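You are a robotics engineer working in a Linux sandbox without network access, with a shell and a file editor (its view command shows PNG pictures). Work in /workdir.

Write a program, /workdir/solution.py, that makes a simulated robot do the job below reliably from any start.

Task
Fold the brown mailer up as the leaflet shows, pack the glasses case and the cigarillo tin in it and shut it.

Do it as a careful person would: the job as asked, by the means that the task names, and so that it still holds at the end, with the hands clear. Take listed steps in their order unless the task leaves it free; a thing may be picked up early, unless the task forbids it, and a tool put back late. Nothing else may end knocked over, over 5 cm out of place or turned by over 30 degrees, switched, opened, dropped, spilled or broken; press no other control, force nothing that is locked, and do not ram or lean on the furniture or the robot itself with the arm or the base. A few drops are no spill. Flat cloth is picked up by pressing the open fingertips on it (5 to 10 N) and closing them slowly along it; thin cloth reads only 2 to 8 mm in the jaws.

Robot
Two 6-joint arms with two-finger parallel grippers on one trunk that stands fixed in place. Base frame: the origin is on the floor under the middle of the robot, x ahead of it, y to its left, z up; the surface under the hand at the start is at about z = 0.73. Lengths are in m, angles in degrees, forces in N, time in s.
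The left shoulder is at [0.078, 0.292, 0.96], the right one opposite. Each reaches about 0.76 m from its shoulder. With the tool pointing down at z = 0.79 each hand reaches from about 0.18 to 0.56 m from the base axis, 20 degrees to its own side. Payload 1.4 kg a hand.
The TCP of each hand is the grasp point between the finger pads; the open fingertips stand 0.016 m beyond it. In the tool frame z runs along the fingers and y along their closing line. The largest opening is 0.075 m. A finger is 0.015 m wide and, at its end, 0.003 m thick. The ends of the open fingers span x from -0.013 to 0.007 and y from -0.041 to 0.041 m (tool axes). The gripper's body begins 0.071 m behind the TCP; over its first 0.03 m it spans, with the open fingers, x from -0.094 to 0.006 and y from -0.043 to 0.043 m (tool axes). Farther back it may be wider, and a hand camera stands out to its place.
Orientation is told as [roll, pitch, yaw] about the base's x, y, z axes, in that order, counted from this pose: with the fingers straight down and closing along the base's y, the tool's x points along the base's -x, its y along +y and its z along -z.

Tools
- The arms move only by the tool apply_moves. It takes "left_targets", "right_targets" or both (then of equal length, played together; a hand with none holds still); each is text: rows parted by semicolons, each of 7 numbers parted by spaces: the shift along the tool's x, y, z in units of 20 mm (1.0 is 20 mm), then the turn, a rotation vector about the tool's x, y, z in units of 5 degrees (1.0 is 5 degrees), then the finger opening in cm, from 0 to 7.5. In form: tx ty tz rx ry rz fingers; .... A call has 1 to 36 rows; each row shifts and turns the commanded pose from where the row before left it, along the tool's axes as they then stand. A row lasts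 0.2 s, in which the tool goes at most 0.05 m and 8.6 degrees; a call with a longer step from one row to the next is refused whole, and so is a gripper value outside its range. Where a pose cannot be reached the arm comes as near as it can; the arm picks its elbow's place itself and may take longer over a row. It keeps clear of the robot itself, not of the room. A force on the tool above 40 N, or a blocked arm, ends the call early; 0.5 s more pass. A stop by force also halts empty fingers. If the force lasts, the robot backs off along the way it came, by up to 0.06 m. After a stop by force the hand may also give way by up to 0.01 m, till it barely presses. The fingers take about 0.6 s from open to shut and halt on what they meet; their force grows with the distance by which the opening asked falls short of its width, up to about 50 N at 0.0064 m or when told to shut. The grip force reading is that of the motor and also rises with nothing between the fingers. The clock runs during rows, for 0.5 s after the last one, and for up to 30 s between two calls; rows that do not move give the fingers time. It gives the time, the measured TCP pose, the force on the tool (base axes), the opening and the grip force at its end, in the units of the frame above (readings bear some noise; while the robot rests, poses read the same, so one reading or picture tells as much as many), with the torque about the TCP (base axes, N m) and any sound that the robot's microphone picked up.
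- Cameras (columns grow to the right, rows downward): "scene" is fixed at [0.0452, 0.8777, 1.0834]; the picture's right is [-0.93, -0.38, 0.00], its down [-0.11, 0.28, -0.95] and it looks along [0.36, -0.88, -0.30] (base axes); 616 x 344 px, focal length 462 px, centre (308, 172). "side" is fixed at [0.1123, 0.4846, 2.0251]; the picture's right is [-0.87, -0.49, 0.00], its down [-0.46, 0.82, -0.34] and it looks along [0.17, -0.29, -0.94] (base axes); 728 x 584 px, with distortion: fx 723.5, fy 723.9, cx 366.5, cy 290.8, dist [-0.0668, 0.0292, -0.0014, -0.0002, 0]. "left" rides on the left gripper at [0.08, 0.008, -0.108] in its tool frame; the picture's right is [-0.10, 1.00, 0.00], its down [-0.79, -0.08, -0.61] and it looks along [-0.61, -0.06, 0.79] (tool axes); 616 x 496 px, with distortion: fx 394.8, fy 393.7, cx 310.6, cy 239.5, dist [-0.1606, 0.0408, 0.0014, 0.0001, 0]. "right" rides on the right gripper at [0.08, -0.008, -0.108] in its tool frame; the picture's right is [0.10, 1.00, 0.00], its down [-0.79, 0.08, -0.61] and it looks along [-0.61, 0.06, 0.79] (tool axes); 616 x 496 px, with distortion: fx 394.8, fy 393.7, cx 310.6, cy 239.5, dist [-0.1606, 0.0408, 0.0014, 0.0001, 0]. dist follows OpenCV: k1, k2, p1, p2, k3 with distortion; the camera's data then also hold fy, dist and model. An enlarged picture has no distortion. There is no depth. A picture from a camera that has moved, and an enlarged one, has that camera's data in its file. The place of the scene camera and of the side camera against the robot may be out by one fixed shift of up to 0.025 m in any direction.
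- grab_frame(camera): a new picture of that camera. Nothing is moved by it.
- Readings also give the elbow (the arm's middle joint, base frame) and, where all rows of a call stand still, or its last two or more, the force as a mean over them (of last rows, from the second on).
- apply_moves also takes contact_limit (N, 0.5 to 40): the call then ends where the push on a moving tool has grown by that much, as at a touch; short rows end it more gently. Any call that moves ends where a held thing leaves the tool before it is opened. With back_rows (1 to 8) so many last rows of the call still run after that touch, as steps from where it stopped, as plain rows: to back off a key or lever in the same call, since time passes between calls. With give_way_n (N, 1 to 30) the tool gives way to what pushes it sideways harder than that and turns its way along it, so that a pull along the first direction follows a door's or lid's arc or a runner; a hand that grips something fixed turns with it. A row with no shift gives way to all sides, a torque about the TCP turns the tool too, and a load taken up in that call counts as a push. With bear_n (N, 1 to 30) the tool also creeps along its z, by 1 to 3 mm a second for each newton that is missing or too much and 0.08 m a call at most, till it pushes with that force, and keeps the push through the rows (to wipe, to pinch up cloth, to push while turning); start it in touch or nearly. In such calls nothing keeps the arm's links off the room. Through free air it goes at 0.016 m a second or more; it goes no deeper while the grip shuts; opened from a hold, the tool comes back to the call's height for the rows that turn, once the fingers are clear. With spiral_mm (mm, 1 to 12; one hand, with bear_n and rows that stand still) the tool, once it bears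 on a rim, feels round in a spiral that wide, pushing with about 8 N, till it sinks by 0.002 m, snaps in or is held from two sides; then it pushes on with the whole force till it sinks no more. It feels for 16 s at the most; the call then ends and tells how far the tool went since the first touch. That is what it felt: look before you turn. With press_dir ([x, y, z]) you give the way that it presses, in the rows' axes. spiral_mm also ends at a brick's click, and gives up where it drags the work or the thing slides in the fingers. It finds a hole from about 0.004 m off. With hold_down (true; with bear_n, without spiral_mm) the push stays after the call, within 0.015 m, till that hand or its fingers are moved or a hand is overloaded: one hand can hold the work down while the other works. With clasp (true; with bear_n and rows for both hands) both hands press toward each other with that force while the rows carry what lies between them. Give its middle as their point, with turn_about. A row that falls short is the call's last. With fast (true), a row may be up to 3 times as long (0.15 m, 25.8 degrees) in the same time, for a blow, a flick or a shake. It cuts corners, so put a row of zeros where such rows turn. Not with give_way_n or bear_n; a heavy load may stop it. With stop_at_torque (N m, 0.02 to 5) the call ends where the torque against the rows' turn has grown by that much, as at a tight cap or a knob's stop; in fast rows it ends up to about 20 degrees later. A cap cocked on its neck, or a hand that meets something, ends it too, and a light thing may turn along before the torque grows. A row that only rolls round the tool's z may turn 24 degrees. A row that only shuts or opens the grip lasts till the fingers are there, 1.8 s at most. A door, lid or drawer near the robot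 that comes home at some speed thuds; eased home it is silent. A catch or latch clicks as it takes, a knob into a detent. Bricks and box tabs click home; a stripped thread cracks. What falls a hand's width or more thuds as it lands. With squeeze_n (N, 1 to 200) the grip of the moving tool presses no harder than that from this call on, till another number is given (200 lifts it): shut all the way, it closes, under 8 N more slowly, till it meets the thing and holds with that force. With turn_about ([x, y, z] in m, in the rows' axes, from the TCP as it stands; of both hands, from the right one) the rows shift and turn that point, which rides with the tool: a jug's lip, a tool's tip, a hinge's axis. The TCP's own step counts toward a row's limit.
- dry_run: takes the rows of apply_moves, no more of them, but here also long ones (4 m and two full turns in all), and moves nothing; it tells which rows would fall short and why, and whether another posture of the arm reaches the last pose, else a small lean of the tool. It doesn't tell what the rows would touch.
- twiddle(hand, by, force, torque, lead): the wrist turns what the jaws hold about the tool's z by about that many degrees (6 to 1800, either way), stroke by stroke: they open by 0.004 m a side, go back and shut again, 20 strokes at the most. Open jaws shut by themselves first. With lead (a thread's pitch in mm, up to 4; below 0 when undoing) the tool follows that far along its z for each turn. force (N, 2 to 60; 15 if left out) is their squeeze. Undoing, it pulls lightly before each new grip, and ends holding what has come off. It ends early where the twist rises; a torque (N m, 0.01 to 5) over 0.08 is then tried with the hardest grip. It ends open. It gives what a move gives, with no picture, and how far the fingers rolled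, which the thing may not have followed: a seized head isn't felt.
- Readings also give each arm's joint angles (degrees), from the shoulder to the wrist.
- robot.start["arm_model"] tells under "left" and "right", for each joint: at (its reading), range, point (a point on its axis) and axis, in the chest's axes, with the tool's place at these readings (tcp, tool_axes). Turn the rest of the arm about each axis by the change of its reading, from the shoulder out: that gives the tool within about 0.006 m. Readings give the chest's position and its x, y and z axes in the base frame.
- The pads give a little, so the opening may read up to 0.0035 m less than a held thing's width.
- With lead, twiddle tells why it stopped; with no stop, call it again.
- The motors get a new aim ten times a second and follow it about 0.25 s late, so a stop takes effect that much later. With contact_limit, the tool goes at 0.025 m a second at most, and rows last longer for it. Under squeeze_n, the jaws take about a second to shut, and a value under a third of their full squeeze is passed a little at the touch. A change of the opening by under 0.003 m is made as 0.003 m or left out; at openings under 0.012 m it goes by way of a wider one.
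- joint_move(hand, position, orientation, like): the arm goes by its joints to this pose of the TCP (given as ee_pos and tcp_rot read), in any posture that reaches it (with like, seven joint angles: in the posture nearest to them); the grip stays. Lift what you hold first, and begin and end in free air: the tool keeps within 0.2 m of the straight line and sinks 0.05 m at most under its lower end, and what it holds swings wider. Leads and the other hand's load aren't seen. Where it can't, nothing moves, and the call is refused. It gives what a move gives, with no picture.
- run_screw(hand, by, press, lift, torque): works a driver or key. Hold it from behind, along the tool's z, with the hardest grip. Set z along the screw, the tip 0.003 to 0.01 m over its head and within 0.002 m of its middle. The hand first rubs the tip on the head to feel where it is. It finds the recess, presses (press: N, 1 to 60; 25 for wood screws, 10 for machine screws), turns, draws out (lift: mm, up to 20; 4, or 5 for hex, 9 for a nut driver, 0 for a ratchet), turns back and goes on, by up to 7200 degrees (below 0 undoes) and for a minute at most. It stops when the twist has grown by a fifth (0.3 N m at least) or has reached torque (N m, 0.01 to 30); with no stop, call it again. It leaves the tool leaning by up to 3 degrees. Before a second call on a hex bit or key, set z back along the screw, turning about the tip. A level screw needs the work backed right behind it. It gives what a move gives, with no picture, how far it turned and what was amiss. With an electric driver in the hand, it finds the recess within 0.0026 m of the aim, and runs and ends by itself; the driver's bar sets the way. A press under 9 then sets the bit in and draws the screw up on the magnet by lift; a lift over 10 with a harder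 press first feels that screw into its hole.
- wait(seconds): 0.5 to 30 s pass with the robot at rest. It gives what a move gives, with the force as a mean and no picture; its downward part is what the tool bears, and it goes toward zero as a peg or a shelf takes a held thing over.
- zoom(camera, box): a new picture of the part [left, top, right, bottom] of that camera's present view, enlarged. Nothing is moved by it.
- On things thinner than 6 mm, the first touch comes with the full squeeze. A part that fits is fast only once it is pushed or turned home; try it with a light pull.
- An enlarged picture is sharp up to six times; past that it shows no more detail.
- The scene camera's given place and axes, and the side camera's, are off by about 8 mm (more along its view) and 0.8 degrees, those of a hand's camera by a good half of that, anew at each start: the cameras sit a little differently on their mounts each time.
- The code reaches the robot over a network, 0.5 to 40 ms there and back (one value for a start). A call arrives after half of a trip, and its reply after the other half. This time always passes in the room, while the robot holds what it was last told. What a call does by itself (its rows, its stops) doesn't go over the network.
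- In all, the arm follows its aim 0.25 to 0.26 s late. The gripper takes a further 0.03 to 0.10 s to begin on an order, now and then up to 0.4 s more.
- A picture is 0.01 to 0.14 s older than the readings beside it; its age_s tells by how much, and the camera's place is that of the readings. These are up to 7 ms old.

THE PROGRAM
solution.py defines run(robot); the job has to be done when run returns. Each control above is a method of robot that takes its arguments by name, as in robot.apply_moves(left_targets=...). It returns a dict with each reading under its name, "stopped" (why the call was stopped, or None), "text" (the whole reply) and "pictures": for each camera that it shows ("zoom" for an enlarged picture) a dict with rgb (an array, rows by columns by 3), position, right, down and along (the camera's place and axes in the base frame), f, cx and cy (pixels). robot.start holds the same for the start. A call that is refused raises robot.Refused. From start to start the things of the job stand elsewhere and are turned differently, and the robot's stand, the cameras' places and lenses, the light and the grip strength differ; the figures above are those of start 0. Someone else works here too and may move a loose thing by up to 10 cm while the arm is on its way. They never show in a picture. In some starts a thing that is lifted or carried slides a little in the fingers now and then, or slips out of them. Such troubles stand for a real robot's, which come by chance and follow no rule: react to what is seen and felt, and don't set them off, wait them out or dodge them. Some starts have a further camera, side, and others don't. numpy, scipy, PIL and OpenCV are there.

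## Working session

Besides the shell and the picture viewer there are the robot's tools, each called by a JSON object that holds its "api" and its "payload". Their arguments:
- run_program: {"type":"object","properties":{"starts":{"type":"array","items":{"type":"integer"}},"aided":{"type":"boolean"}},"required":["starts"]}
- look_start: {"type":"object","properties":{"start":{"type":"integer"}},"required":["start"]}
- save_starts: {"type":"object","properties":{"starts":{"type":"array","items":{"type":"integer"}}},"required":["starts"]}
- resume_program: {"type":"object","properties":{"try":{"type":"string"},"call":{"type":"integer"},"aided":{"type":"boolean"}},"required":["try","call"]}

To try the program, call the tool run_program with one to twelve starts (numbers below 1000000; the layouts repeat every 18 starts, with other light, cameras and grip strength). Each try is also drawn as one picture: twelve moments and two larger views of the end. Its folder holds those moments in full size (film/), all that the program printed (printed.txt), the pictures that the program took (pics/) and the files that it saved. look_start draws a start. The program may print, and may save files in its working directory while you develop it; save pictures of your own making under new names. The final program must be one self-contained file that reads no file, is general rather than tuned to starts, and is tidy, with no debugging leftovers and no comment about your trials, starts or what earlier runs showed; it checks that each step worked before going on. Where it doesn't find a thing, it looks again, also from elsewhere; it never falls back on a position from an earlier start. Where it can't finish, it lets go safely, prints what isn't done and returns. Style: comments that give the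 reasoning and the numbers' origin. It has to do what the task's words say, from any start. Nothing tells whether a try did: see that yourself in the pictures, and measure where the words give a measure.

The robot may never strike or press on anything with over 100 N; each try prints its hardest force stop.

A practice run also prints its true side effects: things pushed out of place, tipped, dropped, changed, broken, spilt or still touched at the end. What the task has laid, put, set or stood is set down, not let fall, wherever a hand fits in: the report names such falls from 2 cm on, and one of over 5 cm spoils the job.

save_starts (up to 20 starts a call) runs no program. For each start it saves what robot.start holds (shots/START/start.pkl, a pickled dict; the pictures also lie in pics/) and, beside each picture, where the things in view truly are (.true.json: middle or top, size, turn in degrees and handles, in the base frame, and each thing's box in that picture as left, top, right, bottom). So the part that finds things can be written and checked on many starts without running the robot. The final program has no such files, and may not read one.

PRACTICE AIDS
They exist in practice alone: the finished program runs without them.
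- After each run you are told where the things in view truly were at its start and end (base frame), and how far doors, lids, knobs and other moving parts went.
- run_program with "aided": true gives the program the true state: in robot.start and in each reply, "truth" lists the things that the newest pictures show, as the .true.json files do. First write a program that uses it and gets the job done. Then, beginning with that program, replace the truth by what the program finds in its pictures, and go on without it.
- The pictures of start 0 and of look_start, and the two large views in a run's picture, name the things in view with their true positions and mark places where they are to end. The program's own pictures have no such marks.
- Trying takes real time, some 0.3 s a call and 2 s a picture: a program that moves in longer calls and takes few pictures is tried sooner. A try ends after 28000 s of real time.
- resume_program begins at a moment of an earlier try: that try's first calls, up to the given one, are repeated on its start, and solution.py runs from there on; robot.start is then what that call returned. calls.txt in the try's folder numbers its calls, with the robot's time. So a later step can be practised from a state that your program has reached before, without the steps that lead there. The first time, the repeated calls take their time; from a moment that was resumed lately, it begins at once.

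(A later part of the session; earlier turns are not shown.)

{"api": "run_program", "payload": {"starts": [230,234,235,237,239,240,241,243,244,245,247,251]}}

```text
start 230: the program ran to its end; ended at 765 s after 488 calls; force stops 0; side effects: none; picture: runs/072_start230/film.png
truly, at the start (base frame, m): brown mailer middle [0.443, 0.123, 0.731], turned -68.0 degrees; glasses case middle [0.541, -0.22, 0.748], turned 153.0 degrees; brown mailer inside top [0.447, 0.125, 0.733], turned -68.0 degrees; cigarillo tin middle [0.501, -0.298, 0.747], turned 153.0 degrees; brown mailer front wall middle [0.357, 0.088, 0.731], turned to 0.0 degrees (shut 90.0, open 0.0); brown mailer left front ear middle [0.313, 0.201, 0.731], turned to -0.0 degrees (shut 90.0, open 0.0); brown mailer right front ear middle [0.404, -0.024, 0.731], turned to -0.0 degrees (shut 90.0, open 0.0); brown mailer left outer wall middle [0.393, 0.246, 0.731], turned to -0.0 degrees (shut 90.0, open 0.0); brown mailer right outer wall middle [0.493, 0.0, 0.731], turned to -0.0 degrees (shut 90.0, open 0.0); brown mailer left wall top middle [0.379, 0.281, 0.731], turned to 0.0 degrees (shut 90.0, open 0.0); brown mailer back wall middle [0.529, 0.158, 0.731], turned to -0.0 degrees (shut 90.0, open 0.0); brown mailer right wall top middle [0.507, -0.034, 0.731], turned to 0.0 degrees (shut 90.0, open 0.0); brown mailer left inner wall middle [0.365, 0.315, 0.731], turned to 0.0 degrees (shut 90.0, open 0.0); brown mailer left back ear middle [0.482, 0.27, 0.731], turned to 0.0 degrees (shut 90.0, open 0.0); brown mailer right inner wall middle [0.521, -0.068, 0.731], turned to 0.0 degrees (shut 90.0, open 0.0); brown mailer right back ear middle [0.573, 0.045, 0.731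], turned to 0.0 degrees (shut 90.0, open 0.0)
truly, at the end (base frame, m): brown mailer middle [0.375, 0.187, 0.731], turned -87.0 degrees; glasses case middle [0.385, 0.187, 0.743], turned -88.0 degrees; brown mailer inside top [0.379, 0.188, 0.733], turned -87.0 degrees; cigarillo tin middle [0.381, 0.187, 0.763], turned -87.0 degrees; brown mailer left wall top middle [0.37, 0.282, 0.8], turned to 88.5 degrees (shut 90.0, open 0.0); brown mailer left front ear middle [0.337, 0.281, 0.764], turned to 89.5 degrees (shut 90.0, open 0.0); brown mailer left outer wall middle [0.37, 0.286, 0.766], turned to 89.6 degrees (shut 90.0, open 0.0); brown mailer left inner wall middle [0.37, 0.279, 0.766], turned to 90.9 degrees (shut 90.0, open 0.0); brown mailer left lid wing middle [0.372, 0.271, 0.772], turned to 97.7 degrees (shut 90.0, open 0.0); brown mailer left back ear middle [0.402, 0.284, 0.764], turned to 89.5 degrees (shut 90.0, open 0.0); brown mailer lid middle [0.375, 0.187, 0.797], turned to 91.4 degrees (shut 90.0, open 0.0); brown mailer front wall middle [0.316, 0.184, 0.765], turned to 89.4 degrees (shut 90.0, open 0.0); brown mailer tuck flap middle [0.319, 0.185, 0.764], turned to 88.2 degrees (shut 90.0, open 0.0); grey parts board middle [0.521, -0.258, 0.734], turned 153.0 degrees; brown mailer back wall middle [0.433, 0.19, 0.766], turned to 90.8 degrees (shut 90.0, open 0.0); brown mailer right wall top middle [0.38, 0.092, 0.8], turned to 88.9 degrees (shut 90.0, open 0.0)
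truly, parts that move: brown mailer front wall turns from 90 (shut) to 0 (open) degrees: 0 at the start, 0 to 145.7 on the way, 89.4 at the end; brown mailer left front ear turns from 90 (shut) to 0 (open) degrees: -0 at the start, -24.6 to 152 on the way, 89.5 at the end; brown mailer right front ear turns from 90 (shut) to 0 (open) degrees: -0 at the start, -25.5 to 153 on the way, 89.5 at the end; brown mailer left outer wall turns from 90 (shut) to 0 (open) degrees: -0 at the start, -0 to 90 on the way, 89.6 at the end; brown mailer right outer wall turns from 90 (shut) to 0 (open) degrees: -0 at the start, -0.1 to 90.4 on the way, 89.6 at the end; brown mailer left wall top turns from 90 (shut) to 0 (open) degrees: 0 at the start, 0 to 98.8 on the way, 88.5 at the end; brown mailer back wall turns from 90 (shut) to 0 (open) degrees: -0 at the start, -0.3 to 92.3 on the way, 90.8 at the end; brown mailer right wall top turns from 90 (shut) to 0 (open) degrees: 0 at the start, 0 to 93.8 on the way, 88.9 at the end

start 234: the program ran to its end; ended at 782 s after 491 calls; force stops 0; side effects: none; picture: runs/072_start234/film.png
truly, at the start (base frame, m): brown mailer middle [0.273, 0.217, 0.731], turned -105.0 degrees; glasses case middle [0.31, -0.233, 0.748], turned -9.0 degrees; brown mailer inside top [0.277, 0.216, 0.733], turned -105.0 degrees; cigarillo tin middle [0.324, -0.147, 0.747], turned -9.0 degrees; brown mailer back wall middle [0.363, 0.193, 0.731], turned to -0.0 degrees (shut 90.0, open 0.0); brown mailer left back ear middle [0.394, 0.31, 0.731], turned to 0.0 degrees (shut 90.0, open 0.0); brown mailer left outer wall middle [0.308, 0.345, 0.731], turned to -0.0 degrees (shut 90.0, open 0.0); grey parts board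 middle [0.317, -0.191, 0.734], turned -9.0 degrees; brown mailer right inner wall middle [0.219, 0.017, 0.731], turned to 0.0 degrees (shut 90.0, open 0.0); brown mailer front wall middle [0.184, 0.241, 0.731], turned to 0.0 degrees (shut 90.0, open 0.0); brown mailer right back ear middle [0.33, 0.076, 0.731], turned to 0.0 degrees (shut 90.0, open 0.0); brown mailer left wall top middle [0.318, 0.381, 0.731], turned to 0.0 degrees (shut 90.0, open 0.0); brown mailer lid middle [0.451, 0.169, 0.731], turned to -0.0 degrees (shut 90.0, open 0.0); brown mailer right wall top middle [0.229, 0.053, 0.731], turned to 0.0 degrees (shut 90.0, open 0.0); brown mailer left front ear middle [0.217, 0.358, 0.731], turned to -0.0 degrees (shut 90.0, open 0.0); brown mailer right lid wing middle [0.422, 0.06, 0.731], turned to 0.0 degrees (shut 90.0, open 0.0)
truly, at the end (base frame, m): brown mailer middle [0.378, 0.17, 0.731], turned -89.0 degrees; glasses case middle [0.385, 0.171, 0.743], turned 92.0 degrees; cigarillo tin middle [0.386, 0.172, 0.763], turned 90.0 degrees; brown mailer left wall top middle [0.377, 0.265, 0.8], turned to 89.5 degrees (shut 90.0, open 0.0); grey parts board middle [0.317, -0.191, 0.734], turned -9.0 degrees; brown mailer left front ear middle [0.344, 0.265, 0.764], turned to 89.5 degrees (shut 90.0, open 0.0); brown mailer left outer wall middle [0.377, 0.269, 0.766], turned to 89.6 degrees (shut 90.0, open 0.0); brown mailer left inner wall middle [0.377, 0.262, 0.766], turned to 89.9 degrees (shut 90.0, open 0.0); brown mailer left lid wing middle [0.378, 0.254, 0.772], turned to 97.8 degrees (shut 90.0, open 0.0); brown mailer left back ear middle [0.409, 0.266, 0.764], turned to 89.5 degrees (shut 90.0, open 0.0); brown mailer lid middle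 [0.379, 0.17, 0.797], turned to 91.3 degrees (shut 90.0, open 0.0); brown mailer front wall middle [0.319, 0.169, 0.765], turned to 89.4 degrees (shut 90.0, open 0.0); brown mailer tuck flap middle [0.322, 0.169, 0.764], turned to 88.3 degrees (shut 90.0, open 0.0); brown mailer back wall middle [0.437, 0.171, 0.766], turned to 90.9 degrees (shut 90.0, open 0.0); brown mailer right wall top middle [0.38, 0.075, 0.799], turned to 92.2 degrees (shut 90.0, open 0.0); brown mailer right front ear middle [0.347, 0.075, 0.764], turned to 89.5 degrees (shut 90.0, open 0.0)
truly, parts that move: brown mailer back wall turns from 90 (shut) to 0 (open) degrees: -0 at the start, -0 to 91 on the way, 90.9 at the end; brown mailer left back ear turns from 90 (shut) to 0 (open) degrees: 0 at the start, 0 to 154.4 on the way, 89.5 at the end; brown mailer left outer wall turns from 90 (shut) to 0 (open) degrees: -0 at the start, -0 to 90.1 on the way, 89.6 at the end; brown mailer right inner wall turns from 90 (shut) to 0 (open) degrees: 0 at the start, 0 to 106.9 on the way, 87.2 at the end; brown mailer front wall turns from 90 (shut) to 0 (open) degrees: 0 at the start, 0 to 148 on the way, 89.4 at the end; brown mailer right back ear turns from 90 (shut) to 0 (open) degrees: 0 at the start, -0.1 to 157.7 on the way, 89.5 at the end; brown mailer left wall top turns from 90 (shut) to 0 (open) degrees: 0 at the start, 0 to 98.8 on the way, 89.5 at the end; brown mailer lid turns from 90 (shut) to 0 (open) degrees: -0 at the start, -1.5 to 91.4 on the way, 91.3 at the end

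start 235: the program ran to its end; ended at 849 s after 554 calls; force stops 0; side effects: none; picture: runs/072_start235/film.png
truly, at the start (base frame, m): brown mailer middle [0.31, 0.297, 0.731], turned -62.0 degrees; glasses case middle [0.345, -0.119, 0.748], turned 66.0 degrees; brown mailer inside top [0.313, 0.299, 0.733], turned -62.0 degrees; cigarillo tin middle [0.265, -0.083, 0.747], turned 66.0 degrees; brown mailer right front ear middle [0.287, 0.146, 0.731], turned to -0.0 degrees (shut 90.0, open 0.0); brown mailer left outer wall middle [0.247, 0.413, 0.731], turned to -0.0 degrees (shut 90.0, open 0.0); grey parts board middle [0.306, -0.101, 0.734], turned 66.0 degrees; brown mailer left back ear middle [0.333, 0.447, 0.731], turned to 0.0 degrees (shut 90.0, open 0.0); brown mailer left wall top middle [0.229, 0.446, 0.731], turned to 0.0 degrees (shut 90.0, open 0.0); brown mailer back wall middle [0.392, 0.341, 0.731], turned to -0.0 degrees (shut 90.0, open 0.0); brown mailer right inner wall middle [0.408, 0.115, 0.731], turned to 0.0 degrees (shut 90.0, open 0.0); brown mailer right wall top middle [0.39, 0.147, 0.731], turned to 0.0 degrees (shut 90.0, open 0.0); brown mailer left inner wall middle [0.212, 0.479, 0.731], turned to 0.0 degrees (shut 90.0, open 0.0); brown mailer left front ear middle [0.172, 0.36, 0.731], turned to -0.0 degrees (shut 90.0, open 0.0); brown mailer right outer wall middle [0.373, 0.18, 0.731], turned to -0.0 degrees (shut 90.0, open 0.0); brown mailer front wall middle [0.228, 0.253, 0.731], turned to 0.0 degrees (shut 90.0, open 0.0)
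truly, at the end (base frame, m): brown mailer middle [0.378, 0.167, 0.731], turned -89.0 degrees; glasses case middle [0.382, 0.17, 0.743], turned 92.0 degrees; brown mailer inside top [0.382, 0.167, 0.733], turned -89.0 degrees; cigarillo tin middle [0.387, 0.168, 0.763], turned 90.0 degrees; brown mailer left wall top middle [0.376, 0.262, 0.8], turned to 89.3 degrees (shut 90.0, open 0.0); brown mailer left front ear middle [0.343, 0.261, 0.764], turned to 89.5 degrees (shut 90.0, open 0.0); brown mailer left outer wall middle [0.376, 0.265, 0.766], turned to 89.6 degrees (shut 90.0, open 0.0); brown mailer left inner wall middle [0.376, 0.258, 0.766], turned to 90.1 degrees (shut 90.0, open 0.0); brown mailer left lid wing middle [0.378, 0.25, 0.772], turned to 97.4 degrees (shut 90.0, open 0.0); grey parts board middle [0.306, -0.101, 0.734], turned 66.0 degrees; brown mailer left back ear middle [0.408, 0.262, 0.764], turned to 89.5 degrees (shut 90.0, open 0.0); brown mailer lid middle [0.378, 0.167, 0.797], turned to 91.5 degrees (shut 90.0, open 0.0); brown mailer front wall middle [0.318, 0.166, 0.765], turned to 89.4 degrees (shut 90.0, open 0.0); brown mailer tuck flap middle [0.322, 0.166, 0.764], turned to 88.1 degrees (shut 90.0, open 0.0); brown mailer back wall middle [0.436, 0.168, 0.766], turned to 90.8 degrees (shut 90.0, open 0.0); brown mailer right wall top middle [0.38, 0.071, 0.8], turned to 89.6 degrees (shut 90.0, open 0.0)
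truly, parts that move: brown mailer right front ear turns from 90 (shut) to 0 (open) degrees: -0 at the start, -27.9 to 152.7 on the way, 89.5 at the end; brown mailer left outer wall turns from 90 (shut) to 0 (open) degrees: -0 at the start, -0 to 89.9 on the way, 89.6 at the end; brown mailer left back ear turns from 90 (shut) to 0 (open) degrees: 0 at the start, 0 to 149.8 on the way, 89.5 at the end; brown mailer left wall top turns from 90 (shut) to 0 (open) degrees: 0 at the start, 0 to 93.7 on the way, 89.3 at the end; brown mailer back wall turns from 90 (shut) to 0 (open) degrees: -0 at the start, -0 to 90.8 on the way, 90.8 at the end; brown mailer right inner wall turns from 90 (shut) to 0 (open) degrees: 0 at the start, 0 to 107.8 on the way, 89.8 at the end; brown mailer right wall top turns from 90 (shut) to 0 (open) degrees: 0 at the start, 0 to 99.8 on the way, 89.6 at the end; brown mailer left inner wall turns from 90 (shut) to 0 (open) degrees: 0 at the start, 0 to 106.9 on the way, 90.1 at the end

start 237: the program ran to its end; ended at 806 s after 518 calls; force stops 0; side effects: none; picture: runs/072_start237/film.png
truly, at the start (base frame, m): brown mailer middle [0.435, 0.188, 0.731], turned -98.0 degrees; glasses case middle [0.507, -0.205, 0.748], turned 166.0 degrees; brown mailer inside top [0.439, 0.188, 0.733], turned -98.0 degrees; cigarillo tin middle [0.485, -0.29, 0.747], turned 166.0 degrees; brown mailer front wall middle [0.343, 0.202, 0.731], turned to 0.0 degrees (shut 90.0, open 0.0); brown mailer right front ear middle [0.326, 0.082, 0.731], turned to -0.0 degrees (shut 90.0, open 0.0); brown mailer right outer wall middle [0.415, 0.057, 0.731], turned to -0.0 degrees (shut 90.0, open 0.0); brown mailer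 right wall top middle [0.41, 0.02, 0.731], turned to 0.0 degrees (shut 90.0, open 0.0); brown mailer right inner wall middle [0.405, -0.016, 0.731], turned to 0.0 degrees (shut 90.0, open 0.0); brown mailer back wall middle [0.527, 0.175, 0.731], turned to -0.0 degrees (shut 90.0, open 0.0); brown mailer right back ear middle [0.508, 0.055, 0.731], turned to 0.0 degrees (shut 90.0, open 0.0); brown mailer left front ear middle [0.362, 0.322, 0.731], turned to -0.0 degrees (shut 90.0, open 0.0); brown mailer left outer wall middle [0.454, 0.319, 0.731], turned to -0.0 degrees (shut 90.0, open 0.0); brown mailer left wall top middle [0.46, 0.356, 0.731], turned to 0.0 degrees (shut 90.0, open 0.0); brown mailer left back ear middle [0.543, 0.295, 0.731], turned to 0.0 degrees (shut 90.0, open 0.0); brown mailer right lid wing middle [0.601, 0.05, 0.731], turned to 0.0 degrees (shut 90.0, open 0.0)
truly, at the end (base frame, m): brown mailer middle [0.382, 0.173, 0.731], turned -85.0 degrees; glasses case middle [0.388, 0.174, 0.743], turned -85.0 degrees; brown mailer inside top [0.386, 0.173, 0.733], turned -85.0 degrees; cigarillo tin middle [0.386, 0.172, 0.763], turned -85.0 degrees; brown mailer left wall top middle [0.374, 0.268, 0.8], turned to 89.5 degrees (shut 90.0, open 0.0); brown mailer left front ear middle [0.341, 0.265, 0.764], turned to 89.5 degrees (shut 90.0, open 0.0); brown mailer left outer wall middle [0.374, 0.271, 0.766], turned to 89.6 degrees (shut 90.0, open 0.0); brown mailer left inner wall middle [0.375, 0.264, 0.766], turned to 89.9 degrees (shut 90.0, open 0.0); brown mailer left lid wing middle [0.377, 0.256, 0.772], turned to 97.7 degrees (shut 90.0, open 0.0); brown mailer left back ear middle [0.406, 0.27, 0.764], turned to 89.5 degrees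 (shut 90.0, open 0.0); grey parts board middle [0.496, -0.247, 0.734], turned 166.0 degrees; brown mailer lid middle [0.383, 0.173, 0.797], turned to 91.3 degrees (shut 90.0, open 0.0); brown mailer front wall middle [0.323, 0.168, 0.765], turned to 89.4 degrees (shut 90.0, open 0.0); brown mailer tuck flap middle [0.326, 0.168, 0.764], turned to 88.3 degrees (shut 90.0, open 0.0); brown mailer back wall middle [0.441, 0.178, 0.766], turned to 91.0 degrees (shut 90.0, open 0.0); brown mailer right wall top middle [0.391, 0.078, 0.8], turned to 89.6 degrees (shut 90.0, open 0.0)
truly, parts that move: brown mailer front wall turns from 90 (shut) to 0 (open) degrees: 0 at the start, 0 to 147.8 on the way, 89.4 at the end; brown mailer right front ear turns from 90 (shut) to 0 (open) degrees: -0 at the start, -30.8 to 153.2 on the way, 89.5 at the end; brown mailer right outer wall turns from 90 (shut) to 0 (open) degrees: -0 at the start, -0.1 to 90.4 on the way, 89.6 at the end; brown mailer right wall top turns from 90 (shut) to 0 (open) degrees: 0 at the start, 0 to 98.6 on the way, 89.6 at the end; brown mailer right inner wall turns from 90 (shut) to 0 (open) degrees: 0 at the start, -1.4 to 108 on the way, 89.8 at the end; brown mailer back wall turns from 90 (shut) to 0 (open) degrees: -0 at the start, -0.6 to 91 on the way, 91 at the end; brown mailer right back ear turns from 90 (shut) to 0 (open) degrees: 0 at the start, 0 to 155.5 on the way, 89.5 at the end; brown mailer left front ear turns from 90 (shut) to 0 (open) degrees: -0 at the start, -25.3 to 152.1 on the way, 89.5 at the end

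start 239: the program ran to its end; ended at 806 s after 509 calls; force stops 0; side effects: none; picture: runs/072_start239/film.png
truly, at the start (base frame, m): brown mailer middle [0.439, 0.089, 0.731], turned -53.0 degrees; glasses case middle [0.565, -0.232, 0.748], turned 145.0 degrees; brown mailer inside top [0.442, 0.091, 0.733], turned -53.0 degrees; cigarillo tin middle [0.514, -0.304, 0.747], turned 145.0 degrees; brown mailer left inner wall middle [0.315, 0.254, 0.731], turned to -0.0 degrees (shut 90.0, open 0.0); brown mailer left lid wing middle [0.519, 0.289, 0.731], turned to 0.0 degrees (shut 90.0, open 0.0); brown mailer left wall top middle [0.337, 0.224, 0.731], turned to -0.0 degrees (shut 90.0, open 0.0); brown mailer left back ear middle [0.439, 0.241, 0.731], turned to 0.0 degrees (shut 90.0, open 0.0); brown mailer left outer wall middle [0.359, 0.195, 0.731], turned to -0.0 degrees (shut 90.0, open 0.0); yellow napkin middle [0.637, 0.742, 0.753], its own corners [[0.624, 0.752, 0.737], [0.673, 0.677, 0.735], [0.642, 0.706, 0.776], [0.65, 0.794, 0.735]], 15% lying open; grey parts board middle [0.54, -0.267, 0.734], turned 145.0 degrees; brown mailer left front ear middle [0.293, 0.131, 0.731], turned to -0.0 degrees (shut 90.0, open 0.0); brown mailer lid middle [0.587, 0.199, 0.731], turned to -0.0 degrees (shut 90.0, open 0.0); white linen tub middle [0.65, 0.745, 0.745], turned -90.0 degrees; brown mailer back wall middle [0.514, 0.145, 0.731], turned to -0.0 degrees (shut 90.0, open 0.0); brown mailer tuck flap middle [0.657, 0.252, 0.731], turned to -0.0 degrees (shut 90.0, open 0.0)
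truly, at the end (base frame, m): brown mailer middle [0.376, 0.171, 0.731], turned -85.0 degrees; glasses case middle [0.381, 0.172, 0.743], turned -84.0 degrees; brown mailer inside top [0.38, 0.171, 0.733], turned -85.0 degrees; cigarillo tin middle [0.379, 0.172, 0.763], turned -84.0 degrees; brown mailer left wall top middle [0.368, 0.266, 0.8], turned to 89.4 degrees (shut 90.0, open 0.0); brown mailer left front ear middle [0.335, 0.262, 0.764], turned to 89.5 degrees (shut 90.0, open 0.0); brown mailer left outer wall middle [0.367, 0.269, 0.766], turned to 89.6 degrees (shut 90.0, open 0.0); brown mailer left inner wall middle [0.368, 0.262, 0.766], turned to 90.0 degrees (shut 90.0, open 0.0); brown mailer left lid wing middle [0.37, 0.254, 0.772], turned to 98.2 degrees (shut 90.0, open 0.0); brown mailer left back ear middle [0.4, 0.268, 0.764], turned to 89.5 degrees (shut 90.0, open 0.0); brown mailer lid middle [0.377, 0.171, 0.797], turned to 91.3 degrees (shut 90.0, open 0.0); brown mailer front wall middle [0.317, 0.165, 0.765], turned to 89.3 degrees (shut 90.0, open 0.0); brown mailer tuck flap middle [0.32, 0.166, 0.764], turned to 88.3 degrees (shut 90.0, open 0.0); grey parts board middle [0.54, -0.267, 0.734], turned 145.0 degrees; brown mailer back wall middle [0.434, 0.176, 0.766], turned to 91.0 degrees (shut 90.0, open 0.0); brown mailer right wall top middle [0.385, 0.076, 0.8], turned to 89.0 degrees (shut 90.0, open 0.0)
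truly, parts that move: brown mailer left inner wall turns from 90 (shut) to 0 (open) degrees: -0 at the start, -1.6 to 107.4 on the way, 90 at the end; brown mailer left lid wing turns from 90 (shut) to 0 (open) degrees: 0 at the start, 0 to 172 on the way, 98.2 at the end; brown mailer left wall top turns from 90 (shut) to 0 (open) degrees: -0 at the start, -0 to 94 on the way, 89.4 at the end; brown mailer left back ear turns from 90 (shut) to 0 (open) degrees: 0 at the start, 0 to 155.8 on the way, 89.5 at the end; brown mailer left outer wall turns from 90 (shut) to 0 (open) degrees: -0 at the start, -0 to 89.9 on the way, 89.6 at the end; brown mailer left front ear turns from 90 (shut) to 0 (open) degrees: -0 at the start, -19.6 to 152.5 on the way, 89.5 at the end; brown mailer lid turns from 90 (shut) to 0 (open) degrees: -0 at the start, -0.7 to 91.3 on the way, 91.3 at the end; brown mailer back wall turns from 90 (shut) to 0 (open) degrees: -0 at the start, -0.7 to 91.1 on the way, 91 at the end

start 240: the program ran to its end; ended at 761 s after 476 calls; force stops 0; side effects: none; picture: runs/072_start240/film.png
truly, at the start (base frame, m): brown mailer middle [0.341, 0.135, 0.731], turned -54.0 degrees; glasses case middle [0.458, -0.284, 0.748], turned 150.0 degrees; brown mailer inside top [0.344, 0.137, 0.733], turned -54.0 degrees; cigarillo tin middle [0.413, -0.36, 0.747], turned 150.0 degrees; brown mailer front wall middle [0.266, 0.081, 0.731], turned to 0.0 degrees (shut 90.0, open 0.0); brown mailer back wall middle [0.417, 0.189, 0.731], turned to -0.0 degrees (shut 90.0, open 0.0); brown mailer left front ear middle [0.196, 0.18, 0.731], turned to -0.0 degrees (shut 90.0, open 0.0); brown mailer left outer wall middle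 [0.264, 0.242, 0.731], turned to -0.0 degrees (shut 90.0, open 0.0); brown mailer right front ear middle [0.337, -0.017, 0.731], turned to -0.0 degrees (shut 90.0, open 0.0); brown mailer right outer wall middle [0.418, 0.027, 0.731], turned to -0.0 degrees (shut 90.0, open 0.0); brown mailer left wall top middle [0.242, 0.273, 0.731], turned to 0.0 degrees (shut 90.0, open 0.0); brown mailer left back ear middle [0.345, 0.287, 0.731], turned to 0.0 degrees (shut 90.0, open 0.0); brown mailer right back ear middle [0.486, 0.09, 0.731], turned to 0.0 degrees (shut 90.0, open 0.0); brown mailer right wall top middle [0.44, -0.003, 0.731], turned to 0.0 degrees (shut 90.0, open 0.0); brown mailer left inner wall middle [0.22, 0.303, 0.731], turned to 0.0 degrees (shut 90.0, open 0.0); brown mailer right inner wall middle [0.461, -0.033, 0.731], turned to 0.0 degrees (shut 90.0, open 0.0)
truly, at the end (base frame, m): brown mailer middle [0.375, 0.184, 0.731], turned -87.0 degrees; glasses case middle [0.38, 0.182, 0.743], turned -86.0 degrees; brown mailer inside top [0.379, 0.184, 0.733], turned -87.0 degrees; cigarillo tin middle [0.38, 0.184, 0.763], turned -86.0 degrees; brown mailer left wall top middle [0.369, 0.279, 0.8], turned to 89.1 degrees (shut 90.0, open 0.0); brown mailer left front ear middle [0.336, 0.277, 0.764], turned to 89.5 degrees (shut 90.0, open 0.0); brown mailer left outer wall middle [0.369, 0.282, 0.766], turned to 89.6 degrees (shut 90.0, open 0.0); brown mailer left inner wall middle [0.369, 0.275, 0.766], turned to 90.3 degrees (shut 90.0, open 0.0); brown mailer left lid wing middle [0.371, 0.268, 0.772], turned to 97.6 degrees (shut 90.0, open 0.0); brown mailer left back ear middle [0.401, 0.281, 0.764], turned to 89.5 degrees (shut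 90.0, open 0.0); grey parts board middle [0.436, -0.321, 0.734], turned 150.0 degrees; brown mailer lid middle [0.375, 0.184, 0.797], turned to 91.5 degrees (shut 90.0, open 0.0); brown mailer front wall middle [0.315, 0.18, 0.765], turned to 89.4 degrees (shut 90.0, open 0.0); brown mailer tuck flap middle [0.318, 0.181, 0.764], turned to 88.1 degrees (shut 90.0, open 0.0); brown mailer back wall middle [0.433, 0.187, 0.766], turned to 90.8 degrees (shut 90.0, open 0.0); brown mailer right wall top middle [0.38, 0.089, 0.8], turned to 88.3 degrees (shut 90.0, open 0.0)
truly, parts that move: brown mailer front wall turns from 90 (shut) to 0 (open) degrees: 0 at the start, 0 to 149.8 on the way, 89.4 at the end; brown mailer back wall turns from 90 (shut) to 0 (open) degrees: -0 at the start, -0 to 91.7 on the way, 90.8 at the end; brown mailer left front ear turns from 90 (shut) to 0 (open) degrees: -0 at the start, -35.2 to 152.4 on the way, 89.5 at the end; brown mailer left outer wall turns from 90 (shut) to 0 (open) degrees: -0 at the start, -0 to 90.1 on the way, 89.6 at the end; brown mailer right front ear turns from 90 (shut) to 0 (open) degrees: -0 at the start, -39.5 to 153 on the way, 89.5 at the end; brown mailer right outer wall turns from 90 (shut) to 0 (open) degrees: -0 at the start, -0 to 90.3 on the way, 89.6 at the end; brown mailer left wall top turns from 90 (shut) to 0 (open) degrees: 0 at the start, 0 to 98.9 on the way, 89.1 at the end; brown mailer left back ear turns from 90 (shut) to 0 (open) degrees: 0 at the start, 0 to 150.8 on the way, 89.5 at the end

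start 241: the program ran to its end; ended at 807 s after 506 calls; force stops 0; side effects: none; picture: runs/072_start241/film.png
truly, at the start (base frame, m): brown mailer middle [0.35, 0.141, 0.731], turned -114.0 degrees; glasses case middle [0.42, -0.219, 0.748], turned -93.0 degrees; brown mailer inside top [0.354, 0.139, 0.733], turned -114.0 degrees; cigarillo tin middle [0.508, -0.224, 0.747], turned -93.0 degrees; brown mailer front wall middle [0.266, 0.179, 0.731], turned to 0.0 degrees (shut 90.0, open 0.0); brown mailer right front ear middle [0.217, 0.068, 0.731], turned to -0.0 degrees (shut 90.0, open 0.0); brown mailer right outer wall middle [0.296, 0.02, 0.731], turned to -0.0 degrees (shut 90.0, open 0.0); brown mailer left front ear middle [0.317, 0.289, 0.731], turned to -0.0 degrees (shut 90.0, open 0.0); brown mailer back wall middle [0.435, 0.103, 0.731], turned to -0.0 degrees (shut 90.0, open 0.0); brown mailer left outer wall middle [0.405, 0.262, 0.731], turned to -0.0 degrees (shut 90.0, open 0.0); brown mailer right wall top middle [0.28, -0.014, 0.731], turned to 0.0 degrees (shut 90.0, open 0.0); brown mailer right back ear middle [0.384, -0.007, 0.731], turned to 0.0 degrees (shut 90.0, open 0.0); brown mailer left wall top middle [0.42, 0.296, 0.731], turned to 0.0 degrees (shut 90.0, open 0.0); brown mailer left back ear middle [0.484, 0.214, 0.731], turned to 0.0 degrees (shut 90.0, open 0.0); brown mailer right inner wall middle [0.265, -0.047, 0.731], turned to 0.0 degrees (shut 90.0, open 0.0); brown mailer left inner wall middle [0.435, 0.329, 0.731], turned to 0.0 degrees (shut 90.0, open 0.0)
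truly, at the end (base frame, m): brown mailer middle [0.377, 0.173, 0.731], turned -91.0 degrees; glasses case middle [0.384, 0.166, 0.743], turned -90.0 degrees; brown mailer inside top [0.381, 0.173, 0.733], turned -91.0 degrees; cigarillo tin middle [0.385, 0.169, 0.763], turned -90.0 degrees; brown mailer left wall top middle [0.379, 0.268, 0.8], turned to 89.4 degrees (shut 90.0, open 0.0); brown mailer left front ear middle [0.346, 0.268, 0.764], turned to 89.5 degrees (shut 90.0, open 0.0); brown mailer left outer wall middle [0.379, 0.271, 0.766], turned to 89.6 degrees (shut 90.0, open 0.0); brown mailer left inner wall middle [0.378, 0.264, 0.766], turned to 90.0 degrees (shut 90.0, open 0.0); brown mailer left lid wing middle [0.38, 0.256, 0.772], turned to 97.7 degrees (shut 90.0, open 0.0); brown mailer left back ear middle [0.411, 0.267, 0.764], turned to 89.5 degrees (shut 90.0, open 0.0); grey parts board middle [0.463, -0.222, 0.734], turned -93.0 degrees; brown mailer lid middle [0.378, 0.173, 0.797], turned to 91.5 degrees (shut 90.0, open 0.0); brown mailer front wall middle [0.318, 0.174, 0.765], turned to 89.4 degrees (shut 90.0, open 0.0); brown mailer tuck flap middle [0.321, 0.174, 0.764], turned to 88.1 degrees (shut 90.0, open 0.0); brown mailer back wall middle [0.435, 0.172, 0.766], turned to 90.8 degrees (shut 90.0, open 0.0); brown mailer right wall top middle [0.375, 0.077, 0.8], turned to 90.0 degrees (shut 90.0, open 0.0)
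truly, parts that move: brown mailer front wall turns from 90 (shut) to 0 (open) degrees: 0 at the start, 0 to 147.6 on the way, 89.4 at the end; brown mailer right front ear turns from 90 (shut) to 0 (open) degrees: -0 at the start, -30 to 153.6 on the way, 89.5 at the end; brown mailer right outer wall turns from 90 (shut) to 0 (open) degrees: -0 at the start, -0 to 90.4 on the way, 89.6 at the end; brown mailer left front ear turns from 90 (shut) to 0 (open) degrees: -0 at the start, -25.1 to 153.1 on the way, 89.5 at the end; brown mailer back wall turns from 90 (shut) to 0 (open) degrees: -0 at the start, -0 to 91.6 on the way, 90.8 at the end; brown mailer left outer wall turns from 90 (shut) to 0 (open) degrees: -0 at the start, -0 to 90 on the way, 89.6 at the end; brown mailer right wall top turns from 90 (shut) to 0 (open) degrees: 0 at the start, 0 to 99.1 on the way, 90 at the end; brown mailer right back ear turns from 90 (shut) to 0 (open) degrees: 0 at the start, 0 to 159.7 on the way, 89.5 at the end

start 243: the program ran to its end; ended at 775 s after 492 calls; force stops 0; side effects: none; picture: runs/072_start243/film.png
truly, at the start (base frame, m): brown mailer middle [0.404, 0.283, 0.731], turned -102.0 degrees; glasses case middle [0.397, -0.123, 0.748], turned -107.0 degrees; brown mailer inside top [0.408, 0.282, 0.733], turned -102.0 degrees; cigarillo tin middle [0.481, -0.149, 0.747], turned -107.0 degrees; brown mailer right outer wall middle [0.376, 0.153, 0.731], turned to -0.0 degrees (shut 90.0, open 0.0); brown mailer right front ear middle [0.289, 0.184, 0.731], turned to -0.0 degrees (shut 90.0, open 0.0); brown mailer front wall middle [0.313, 0.302, 0.731], turned to 0.0 degrees (shut 90.0, open 0.0); brown mailer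 right wall top middle [0.368, 0.117, 0.731], turned to 0.0 degrees (shut 90.0, open 0.0); brown mailer right back ear middle [0.468, 0.145, 0.731], turned to 0.0 degrees (shut 90.0, open 0.0); brown mailer back wall middle [0.495, 0.263, 0.731], turned to -0.0 degrees (shut 90.0, open 0.0); brown mailer right inner wall middle [0.36, 0.081, 0.731], turned to 0.0 degrees (shut 90.0, open 0.0); brown mailer left front ear middle [0.34, 0.421, 0.731], turned to -0.0 degrees (shut 90.0, open 0.0); brown mailer left outer wall middle [0.432, 0.412, 0.731], turned to -0.0 degrees (shut 90.0, open 0.0); brown mailer left back ear middle [0.519, 0.382, 0.731], turned to 0.0 degrees (shut 90.0, open 0.0); brown mailer right lid wing middle [0.561, 0.134, 0.731], turned to 0.0 degrees (shut 90.0, open 0.0); brown mailer lid middle [0.584, 0.244, 0.731], turned to -0.0 degrees (shut 90.0, open 0.0)
truly, at the end (base frame, m): brown mailer middle [0.377, 0.165, 0.731], turned -88.0 degrees; glasses case middle [0.383, 0.166, 0.743], turned -87.0 degrees; cigarillo tin middle [0.384, 0.168, 0.763], turned -87.0 degrees; brown mailer left wall top middle [0.373, 0.26, 0.8], turned to 89.5 degrees (shut 90.0, open 0.0); brown mailer left front ear middle [0.34, 0.259, 0.764], turned to 89.5 degrees (shut 90.0, open 0.0); brown mailer left outer wall middle [0.373, 0.264, 0.766], turned to 89.6 degrees (shut 90.0, open 0.0); brown mailer left inner wall middle [0.373, 0.256, 0.766], turned to 89.9 degrees (shut 90.0, open 0.0); brown mailer left lid wing middle [0.375, 0.249, 0.772], turned to 97.5 degrees (shut 90.0, open 0.0); brown mailer left back ear middle [0.405, 0.261, 0.764], turned to 89.5 degrees (shut 90.0, open 0.0); grey parts board middle [0.439, -0.135, 0.734], turned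 -107.0 degrees; brown mailer lid middle [0.377, 0.165, 0.797], turned to 91.3 degrees (shut 90.0, open 0.0); brown mailer front wall middle [0.318, 0.163, 0.765], turned to 89.3 degrees (shut 90.0, open 0.0); brown mailer tuck flap middle [0.321, 0.163, 0.764], turned to 88.3 degrees (shut 90.0, open 0.0); brown mailer back wall middle [0.435, 0.168, 0.766], turned to 91.0 degrees (shut 90.0, open 0.0); brown mailer right wall top middle [0.381, 0.07, 0.8], turned to 89.4 degrees (shut 90.0, open 0.0); brown mailer right outer wall middle [0.381, 0.067, 0.766], turned to 89.6 degrees (shut 90.0, open 0.0)
truly, parts that move: brown mailer right outer wall turns from 90 (shut) to 0 (open) degrees: -0 at the start, -0 to 90.4 on the way, 89.6 at the end; brown mailer right front ear turns from 90 (shut) to 0 (open) degrees: -0 at the start, -26.2 to 152.9 on the way, 89.5 at the end; brown mailer front wall turns from 90 (shut) to 0 (open) degrees: 0 at the start, 0 to 145.9 on the way, 89.3 at the end; brown mailer right wall top turns from 90 (shut) to 0 (open) degrees: 0 at the start, 0 to 100.1 on the way, 89.4 at the end; brown mailer right back ear turns from 90 (shut) to 0 (open) degrees: 0 at the start, 0 to 158.4 on the way, 89.5 at the end; brown mailer back wall turns from 90 (shut) to 0 (open) degrees: -0 at the start, -0.1 to 91 on the way, 91 at the end; brown mailer right inner wall turns from 90 (shut) to 0 (open) degrees: 0 at the start, -0.5 to 110.3 on the way, 90 at the end; brown mailer left front ear turns from 90 (shut) to 0 (open) degrees: -0 at the start, -20.3 to 152.9 on the way, 89.5 at the end

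start 244: the program ran to its end; ended at 798 s after 509 calls; force stops 0; side effects: none; picture: runs/072_start244/film.png
truly, at the start (base frame, m): brown mailer middle [0.325, 0.233, 0.731], turned -101.0 degrees; glasses case middle [0.433, -0.188, 0.748], turned -106.0 degrees; brown mailer inside top [0.329, 0.232, 0.733], turned -101.0 degrees; cigarillo tin middle [0.518, -0.212, 0.747], turned -106.0 degrees; brown mailer back wall middle [0.416, 0.215, 0.731], turned to -0.0 degrees (shut 90.0, open 0.0); brown mailer front wall middle [0.234, 0.251, 0.731], turned to 0.0 degrees (shut 90.0, open 0.0); brown mailer right outer wall middle [0.299, 0.103, 0.731], turned to -0.0 degrees (shut 90.0, open 0.0); brown mailer right back ear middle [0.391, 0.096, 0.731], turned to 0.0 degrees (shut 90.0, open 0.0); brown mailer right front ear middle [0.211, 0.132, 0.731], turned to -0.0 degrees (shut 90.0, open 0.0); brown mailer right wall top middle [0.292, 0.066, 0.731], turned to 0.0 degrees (shut 90.0, open 0.0); brown mailer left outer wall middle [0.351, 0.363, 0.731], turned to -0.0 degrees (shut 90.0, open 0.0); brown mailer left back ear middle [0.438, 0.334, 0.731], turned to 0.0 degrees (shut 90.0, open 0.0); brown mailer left front ear middle [0.258, 0.37, 0.731], turned to -0.0 degrees (shut 90.0, open 0.0); brown mailer lid middle [0.506, 0.197, 0.731], turned to -0.0 degrees (shut 90.0, open 0.0); brown mailer right inner wall middle [0.285, 0.03, 0.731], turned to 0.0 degrees (shut 90.0, open 0.0); brown mailer left wall top middle [0.358, 0.4, 0.731], turned to 0.0 degrees (shut 90.0, open 0.0)
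truly, at the end (base frame, m): brown mailer middle [0.367, 0.163, 0.731], turned -85.0 degrees; glasses case middle [0.378, 0.16, 0.743], turned -86.0 degrees; brown mailer inside top [0.371, 0.163, 0.733], turned -85.0 degrees; cigarillo tin middle [0.382, 0.159, 0.763], turned -85.0 degrees; brown mailer left wall top middle [0.359, 0.258, 0.8], turned to 89.7 degrees (shut 90.0, open 0.0); brown mailer left front ear middle [0.327, 0.255, 0.764], turned to 89.5 degrees (shut 90.0, open 0.0); brown mailer left outer wall middle [0.359, 0.261, 0.766], turned to 89.6 degrees (shut 90.0, open 0.0); brown mailer left inner wall middle [0.36, 0.254, 0.766], turned to 89.7 degrees (shut 90.0, open 0.0); brown mailer left lid wing middle [0.362, 0.246, 0.772], turned to 97.7 degrees (shut 90.0, open 0.0); brown mailer left back ear middle [0.391, 0.26, 0.764], turned to 89.5 degrees (shut 90.0, open 0.0); grey parts board middle [0.474, -0.2, 0.734], turned -106.0 degrees; brown mailer lid middle [0.368, 0.163, 0.797], turned to 91.5 degrees (shut 90.0, open 0.0); brown mailer front wall middle [0.308, 0.158, 0.765], turned to 89.4 degrees (shut 90.0, open 0.0); brown mailer tuck flap middle [0.311, 0.158, 0.764], turned to 88.1 degrees (shut 90.0, open 0.0); brown mailer back wall middle [0.426, 0.167, 0.766], turned to 90.8 degrees (shut 90.0, open 0.0); brown mailer right wall top middle [0.375, 0.068, 0.8], turned to 88.9 degrees (shut 90.0, open 0.0)
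truly, parts that move: brown mailer back wall turns from 90 (shut) to 0 (open) degrees: -0 at the start, -0 to 90.8 on the way, 90.8 at the end; brown mailer front wall turns from 90 (shut) to 0 (open) degrees: 0 at the start, 0 to 147.6 on the way, 89.4 at the end; brown mailer right outer wall turns from 90 (shut) to 0 (open) degrees: -0 at the start, -0 to 90.4 on the way, 89.6 at the end; brown mailer right back ear turns from 90 (shut) to 0 (open) degrees: 0 at the start, 0 to 159.7 on the way, 89.5 at the end; brown mailer right front ear turns from 90 (shut) to 0 (open) degrees: -0 at the start, -30 to 153.1 on the way, 89.5 at the end; brown mailer right wall top turns from 90 (shut) to 0 (open) degrees: 0 at the start, 0 to 99 on the way, 88.9 at the end; brown mailer left outer wall turns from 90 (shut) to 0 (open) degrees: -0 at the start, -0 to 90 on the way, 89.6 at the end; brown mailer left back ear turns from 90 (shut) to 0 (open) degrees: 0 at the start, 0 to 155.2 on the way, 89.5 at the end

start 245: the program ran to its end; ended at 889 s after 559 calls; force stops 0; side effects: none; picture: runs/072_start245/film.png
truly, at the start (base frame, m): brown mailer middle [0.306, 0.027, 0.731], turned -104.0 degrees; glasses case middle [0.404, -0.417, 0.748], turned -29.0 degrees; brown mailer inside top [0.31, 0.026, 0.733], turned -104.0 degrees; cigarillo tin middle [0.446, -0.34, 0.747], turned -29.0 degrees; brown mailer left inner wall middle [0.355, 0.228, 0.731], turned to 0.0 degrees (shut 90.0, open 0.0); brown mailer left wall top middle [0.347, 0.192, 0.731], turned to 0.0 degrees (shut 90.0, open 0.0); brown mailer left front ear middle [0.246, 0.166, 0.731], turned to -0.0 degrees (shut 90.0, open 0.0); brown mailer left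 outer wall middle [0.338, 0.156, 0.731], turned to -0.0 degrees (shut 90.0, open 0.0); grey parts board middle [0.424, -0.38, 0.734], turned -29.0 degrees; brown mailer left back ear middle [0.424, 0.123, 0.731], turned to 0.0 degrees (shut 90.0, open 0.0); brown mailer front wall middle [0.216, 0.049, 0.731], turned to 0.0 degrees (shut 90.0, open 0.0); brown mailer left lid wing middle [0.512, 0.092, 0.731], turned to 0.0 degrees (shut 90.0, open 0.0); brown mailer right inner wall middle [0.258, -0.174, 0.731], turned to 0.0 degrees (shut 90.0, open 0.0); yellow napkin middle [0.487, 0.692, 0.753], its own corners [[0.474, 0.702, 0.737], [0.523, 0.627, 0.735], [0.492, 0.656, 0.776], [0.5, 0.744, 0.735]], 15% lying open; white linen tub middle [0.5, 0.695, 0.745], turned -90.0 degrees; brown mailer back wall middle [0.397, 0.005, 0.731], turned to -0.0 degrees (shut 90.0, open 0.0)
truly, at the end (base frame, m): brown mailer middle [0.384, 0.162, 0.731], turned -87.0 degrees; glasses case middle [0.389, 0.164, 0.743], turned 93.0 degrees; brown mailer inside top [0.388, 0.162, 0.733], turned -87.0 degrees; cigarillo tin middle [0.386, 0.161, 0.763], turned 94.0 degrees; brown mailer left wall top middle [0.38, 0.257, 0.8], turned to 89.5 degrees (shut 90.0, open 0.0); brown mailer left front ear middle [0.347, 0.256, 0.764], turned to 89.5 degrees (shut 90.0, open 0.0); brown mailer left outer wall middle [0.38, 0.261, 0.766], turned to 89.6 degrees (shut 90.0, open 0.0); brown mailer left inner wall middle [0.38, 0.253, 0.766], turned to 89.9 degrees (shut 90.0, open 0.0); brown mailer left lid wing middle [0.382, 0.246, 0.772], turned to 97.9 degrees (shut 90.0, open 0.0); brown mailer left back ear middle [0.412, 0.259, 0.764], turned to 89.5 degrees (shut 90.0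, open 0.0); grey parts board middle [0.424, -0.38, 0.734], turned -29.0 degrees; brown mailer lid middle [0.385, 0.162, 0.797], turned to 91.3 degrees (shut 90.0, open 0.0); brown mailer front wall middle [0.325, 0.159, 0.765], turned to 89.3 degrees (shut 90.0, open 0.0); brown mailer tuck flap middle [0.328, 0.159, 0.764], turned to 88.4 degrees (shut 90.0, open 0.0); brown mailer back wall middle [0.443, 0.165, 0.766], turned to 91.0 degrees (shut 90.0, open 0.0); brown mailer right wall top middle [0.389, 0.067, 0.8], turned to 87.9 degrees (shut 90.0, open 0.0)
truly, parts that move: brown mailer left inner wall turns from 90 (shut) to 0 (open) degrees: 0 at the start, 0 to 110.5 on the way, 89.9 at the end; brown mailer left wall top turns from 90 (shut) to 0 (open) degrees: 0 at the start, 0 to 97.7 on the way, 89.5 at the end; brown mailer left front ear turns from 90 (shut) to 0 (open) degrees: -0 at the start, -25.9 to 152.8 on the way, 89.5 at the end; brown mailer left outer wall turns from 90 (shut) to 0 (open) degrees: -0 at the start, -0 to 90.2 on the way, 89.6 at the end; brown mailer left back ear turns from 90 (shut) to 0 (open) degrees: 0 at the start, 0 to 152 on the way, 89.5 at the end; brown mailer front wall turns from 90 (shut) to 0 (open) degrees: 0 at the start, 0 to 147.6 on the way, 89.3 at the end; brown mailer left lid wing turns from 90 (shut) to 0 (open) degrees: 0 at the start, 0 to 172 on the way, 97.9 at the end; brown mailer right inner wall turns from 90 (shut) to 0 (open) degrees: 0 at the start, -0.8 to 109.4 on the way, 91.5 at the end

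start 247: the program ran to its end; ended at 764 s after 488 calls; force stops 0; side effects: none; picture: runs/072_start247/film.png
truly, at the start (base frame, m): brown mailer middle [0.368, 0.252, 0.731], turned -46.0 degrees; glasses case middle [0.464, -0.255, 0.748], turned 45.0 degrees; brown mailer inside top [0.37, 0.255, 0.733], turned -46.0 degrees; cigarillo tin middle [0.402, -0.193, 0.747], turned 45.0 degrees; brown mailer front wall middle [0.301, 0.187, 0.731], turned to 0.0 degrees (shut 90.0, open 0.0); brown mailer left front ear middle [0.217, 0.275, 0.731], turned to -0.0 degrees (shut 90.0, open 0.0); brown mailer right front ear middle [0.387, 0.101, 0.731], turned to -0.0 degrees (shut 90.0, open 0.0); brown mailer left outer wall middle [0.275, 0.347, 0.731], turned to -0.0 degrees (shut 90.0, open 0.0); brown mailer back wall middle [0.434, 0.317, 0.731], turned to -0.0 degrees (shut 90.0, open 0.0); brown mailer right outer wall middle [0.46, 0.157, 0.731], turned to -0.0 degrees (shut 90.0, open 0.0); brown mailer left wall top middle [0.249, 0.373, 0.731], turned to 0.0 degrees (shut 90.0, open 0.0); brown mailer left back ear middle [0.348, 0.403, 0.731], turned to 0.0 degrees (shut 90.0, open 0.0); brown mailer right wall top middle [0.486, 0.13, 0.731], turned to 0.0 degrees (shut 90.0, open 0.0); brown mailer right back ear middle [0.518, 0.229, 0.731], turned to 0.0 degrees (shut 90.0, open 0.0); brown mailer left inner wall middle [0.223, 0.4, 0.731], turned to 0.0 degrees (shut 90.0, open 0.0); brown mailer right inner wall middle [0.512, 0.104, 0.731], turned to 0.0 degrees (shut 90.0, open 0.0)
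truly, at the end (base frame, m): brown mailer middle [0.385, 0.164, 0.731], turned -89.0 degrees; glasses case middle [0.391, 0.164, 0.743], turned 92.0 degrees; cigarillo tin middle [0.389, 0.164, 0.763], turned 92.0 degrees; brown mailer left wall top middle [0.382, 0.259, 0.8], turned to 87.1 degrees (shut 90.0, open 0.0); brown mailer left front ear middle [0.349, 0.258, 0.764], turned to 89.5 degrees (shut 90.0, open 0.0); brown mailer left outer wall middle [0.382, 0.262, 0.766], turned to 89.6 degrees (shut 90.0, open 0.0); grey parts board middle [0.433, -0.225, 0.734], turned 45.0 degrees; brown mailer left inner wall middle [0.382, 0.255, 0.766], turned to 92.3 degrees (shut 90.0, open 0.0); brown mailer left lid wing middle [0.384, 0.247, 0.772], turned to 97.7 degrees (shut 90.0, open 0.0); brown mailer left back ear middle [0.415, 0.26, 0.764], turned to 89.5 degrees (shut 90.0, open 0.0); brown mailer lid middle [0.385, 0.164, 0.797], turned to 91.5 degrees (shut 90.0, open 0.0); brown mailer front wall middle [0.325, 0.162, 0.765], turned to 89.4 degrees (shut 90.0, open 0.0); brown mailer tuck flap middle [0.328, 0.163, 0.764], turned to 88.1 degrees (shut 90.0, open 0.0); brown mailer back wall middle [0.443, 0.165, 0.766], turned to 90.8 degrees (shut 90.0, open 0.0); brown mailer right wall top middle [0.387, 0.069, 0.8], turned to 88.4 degrees (shut 90.0, open 0.0); brown mailer right front ear middle [0.354, 0.068, 0.764], turned to 89.5 degrees (shut 90.0, open 0.0)
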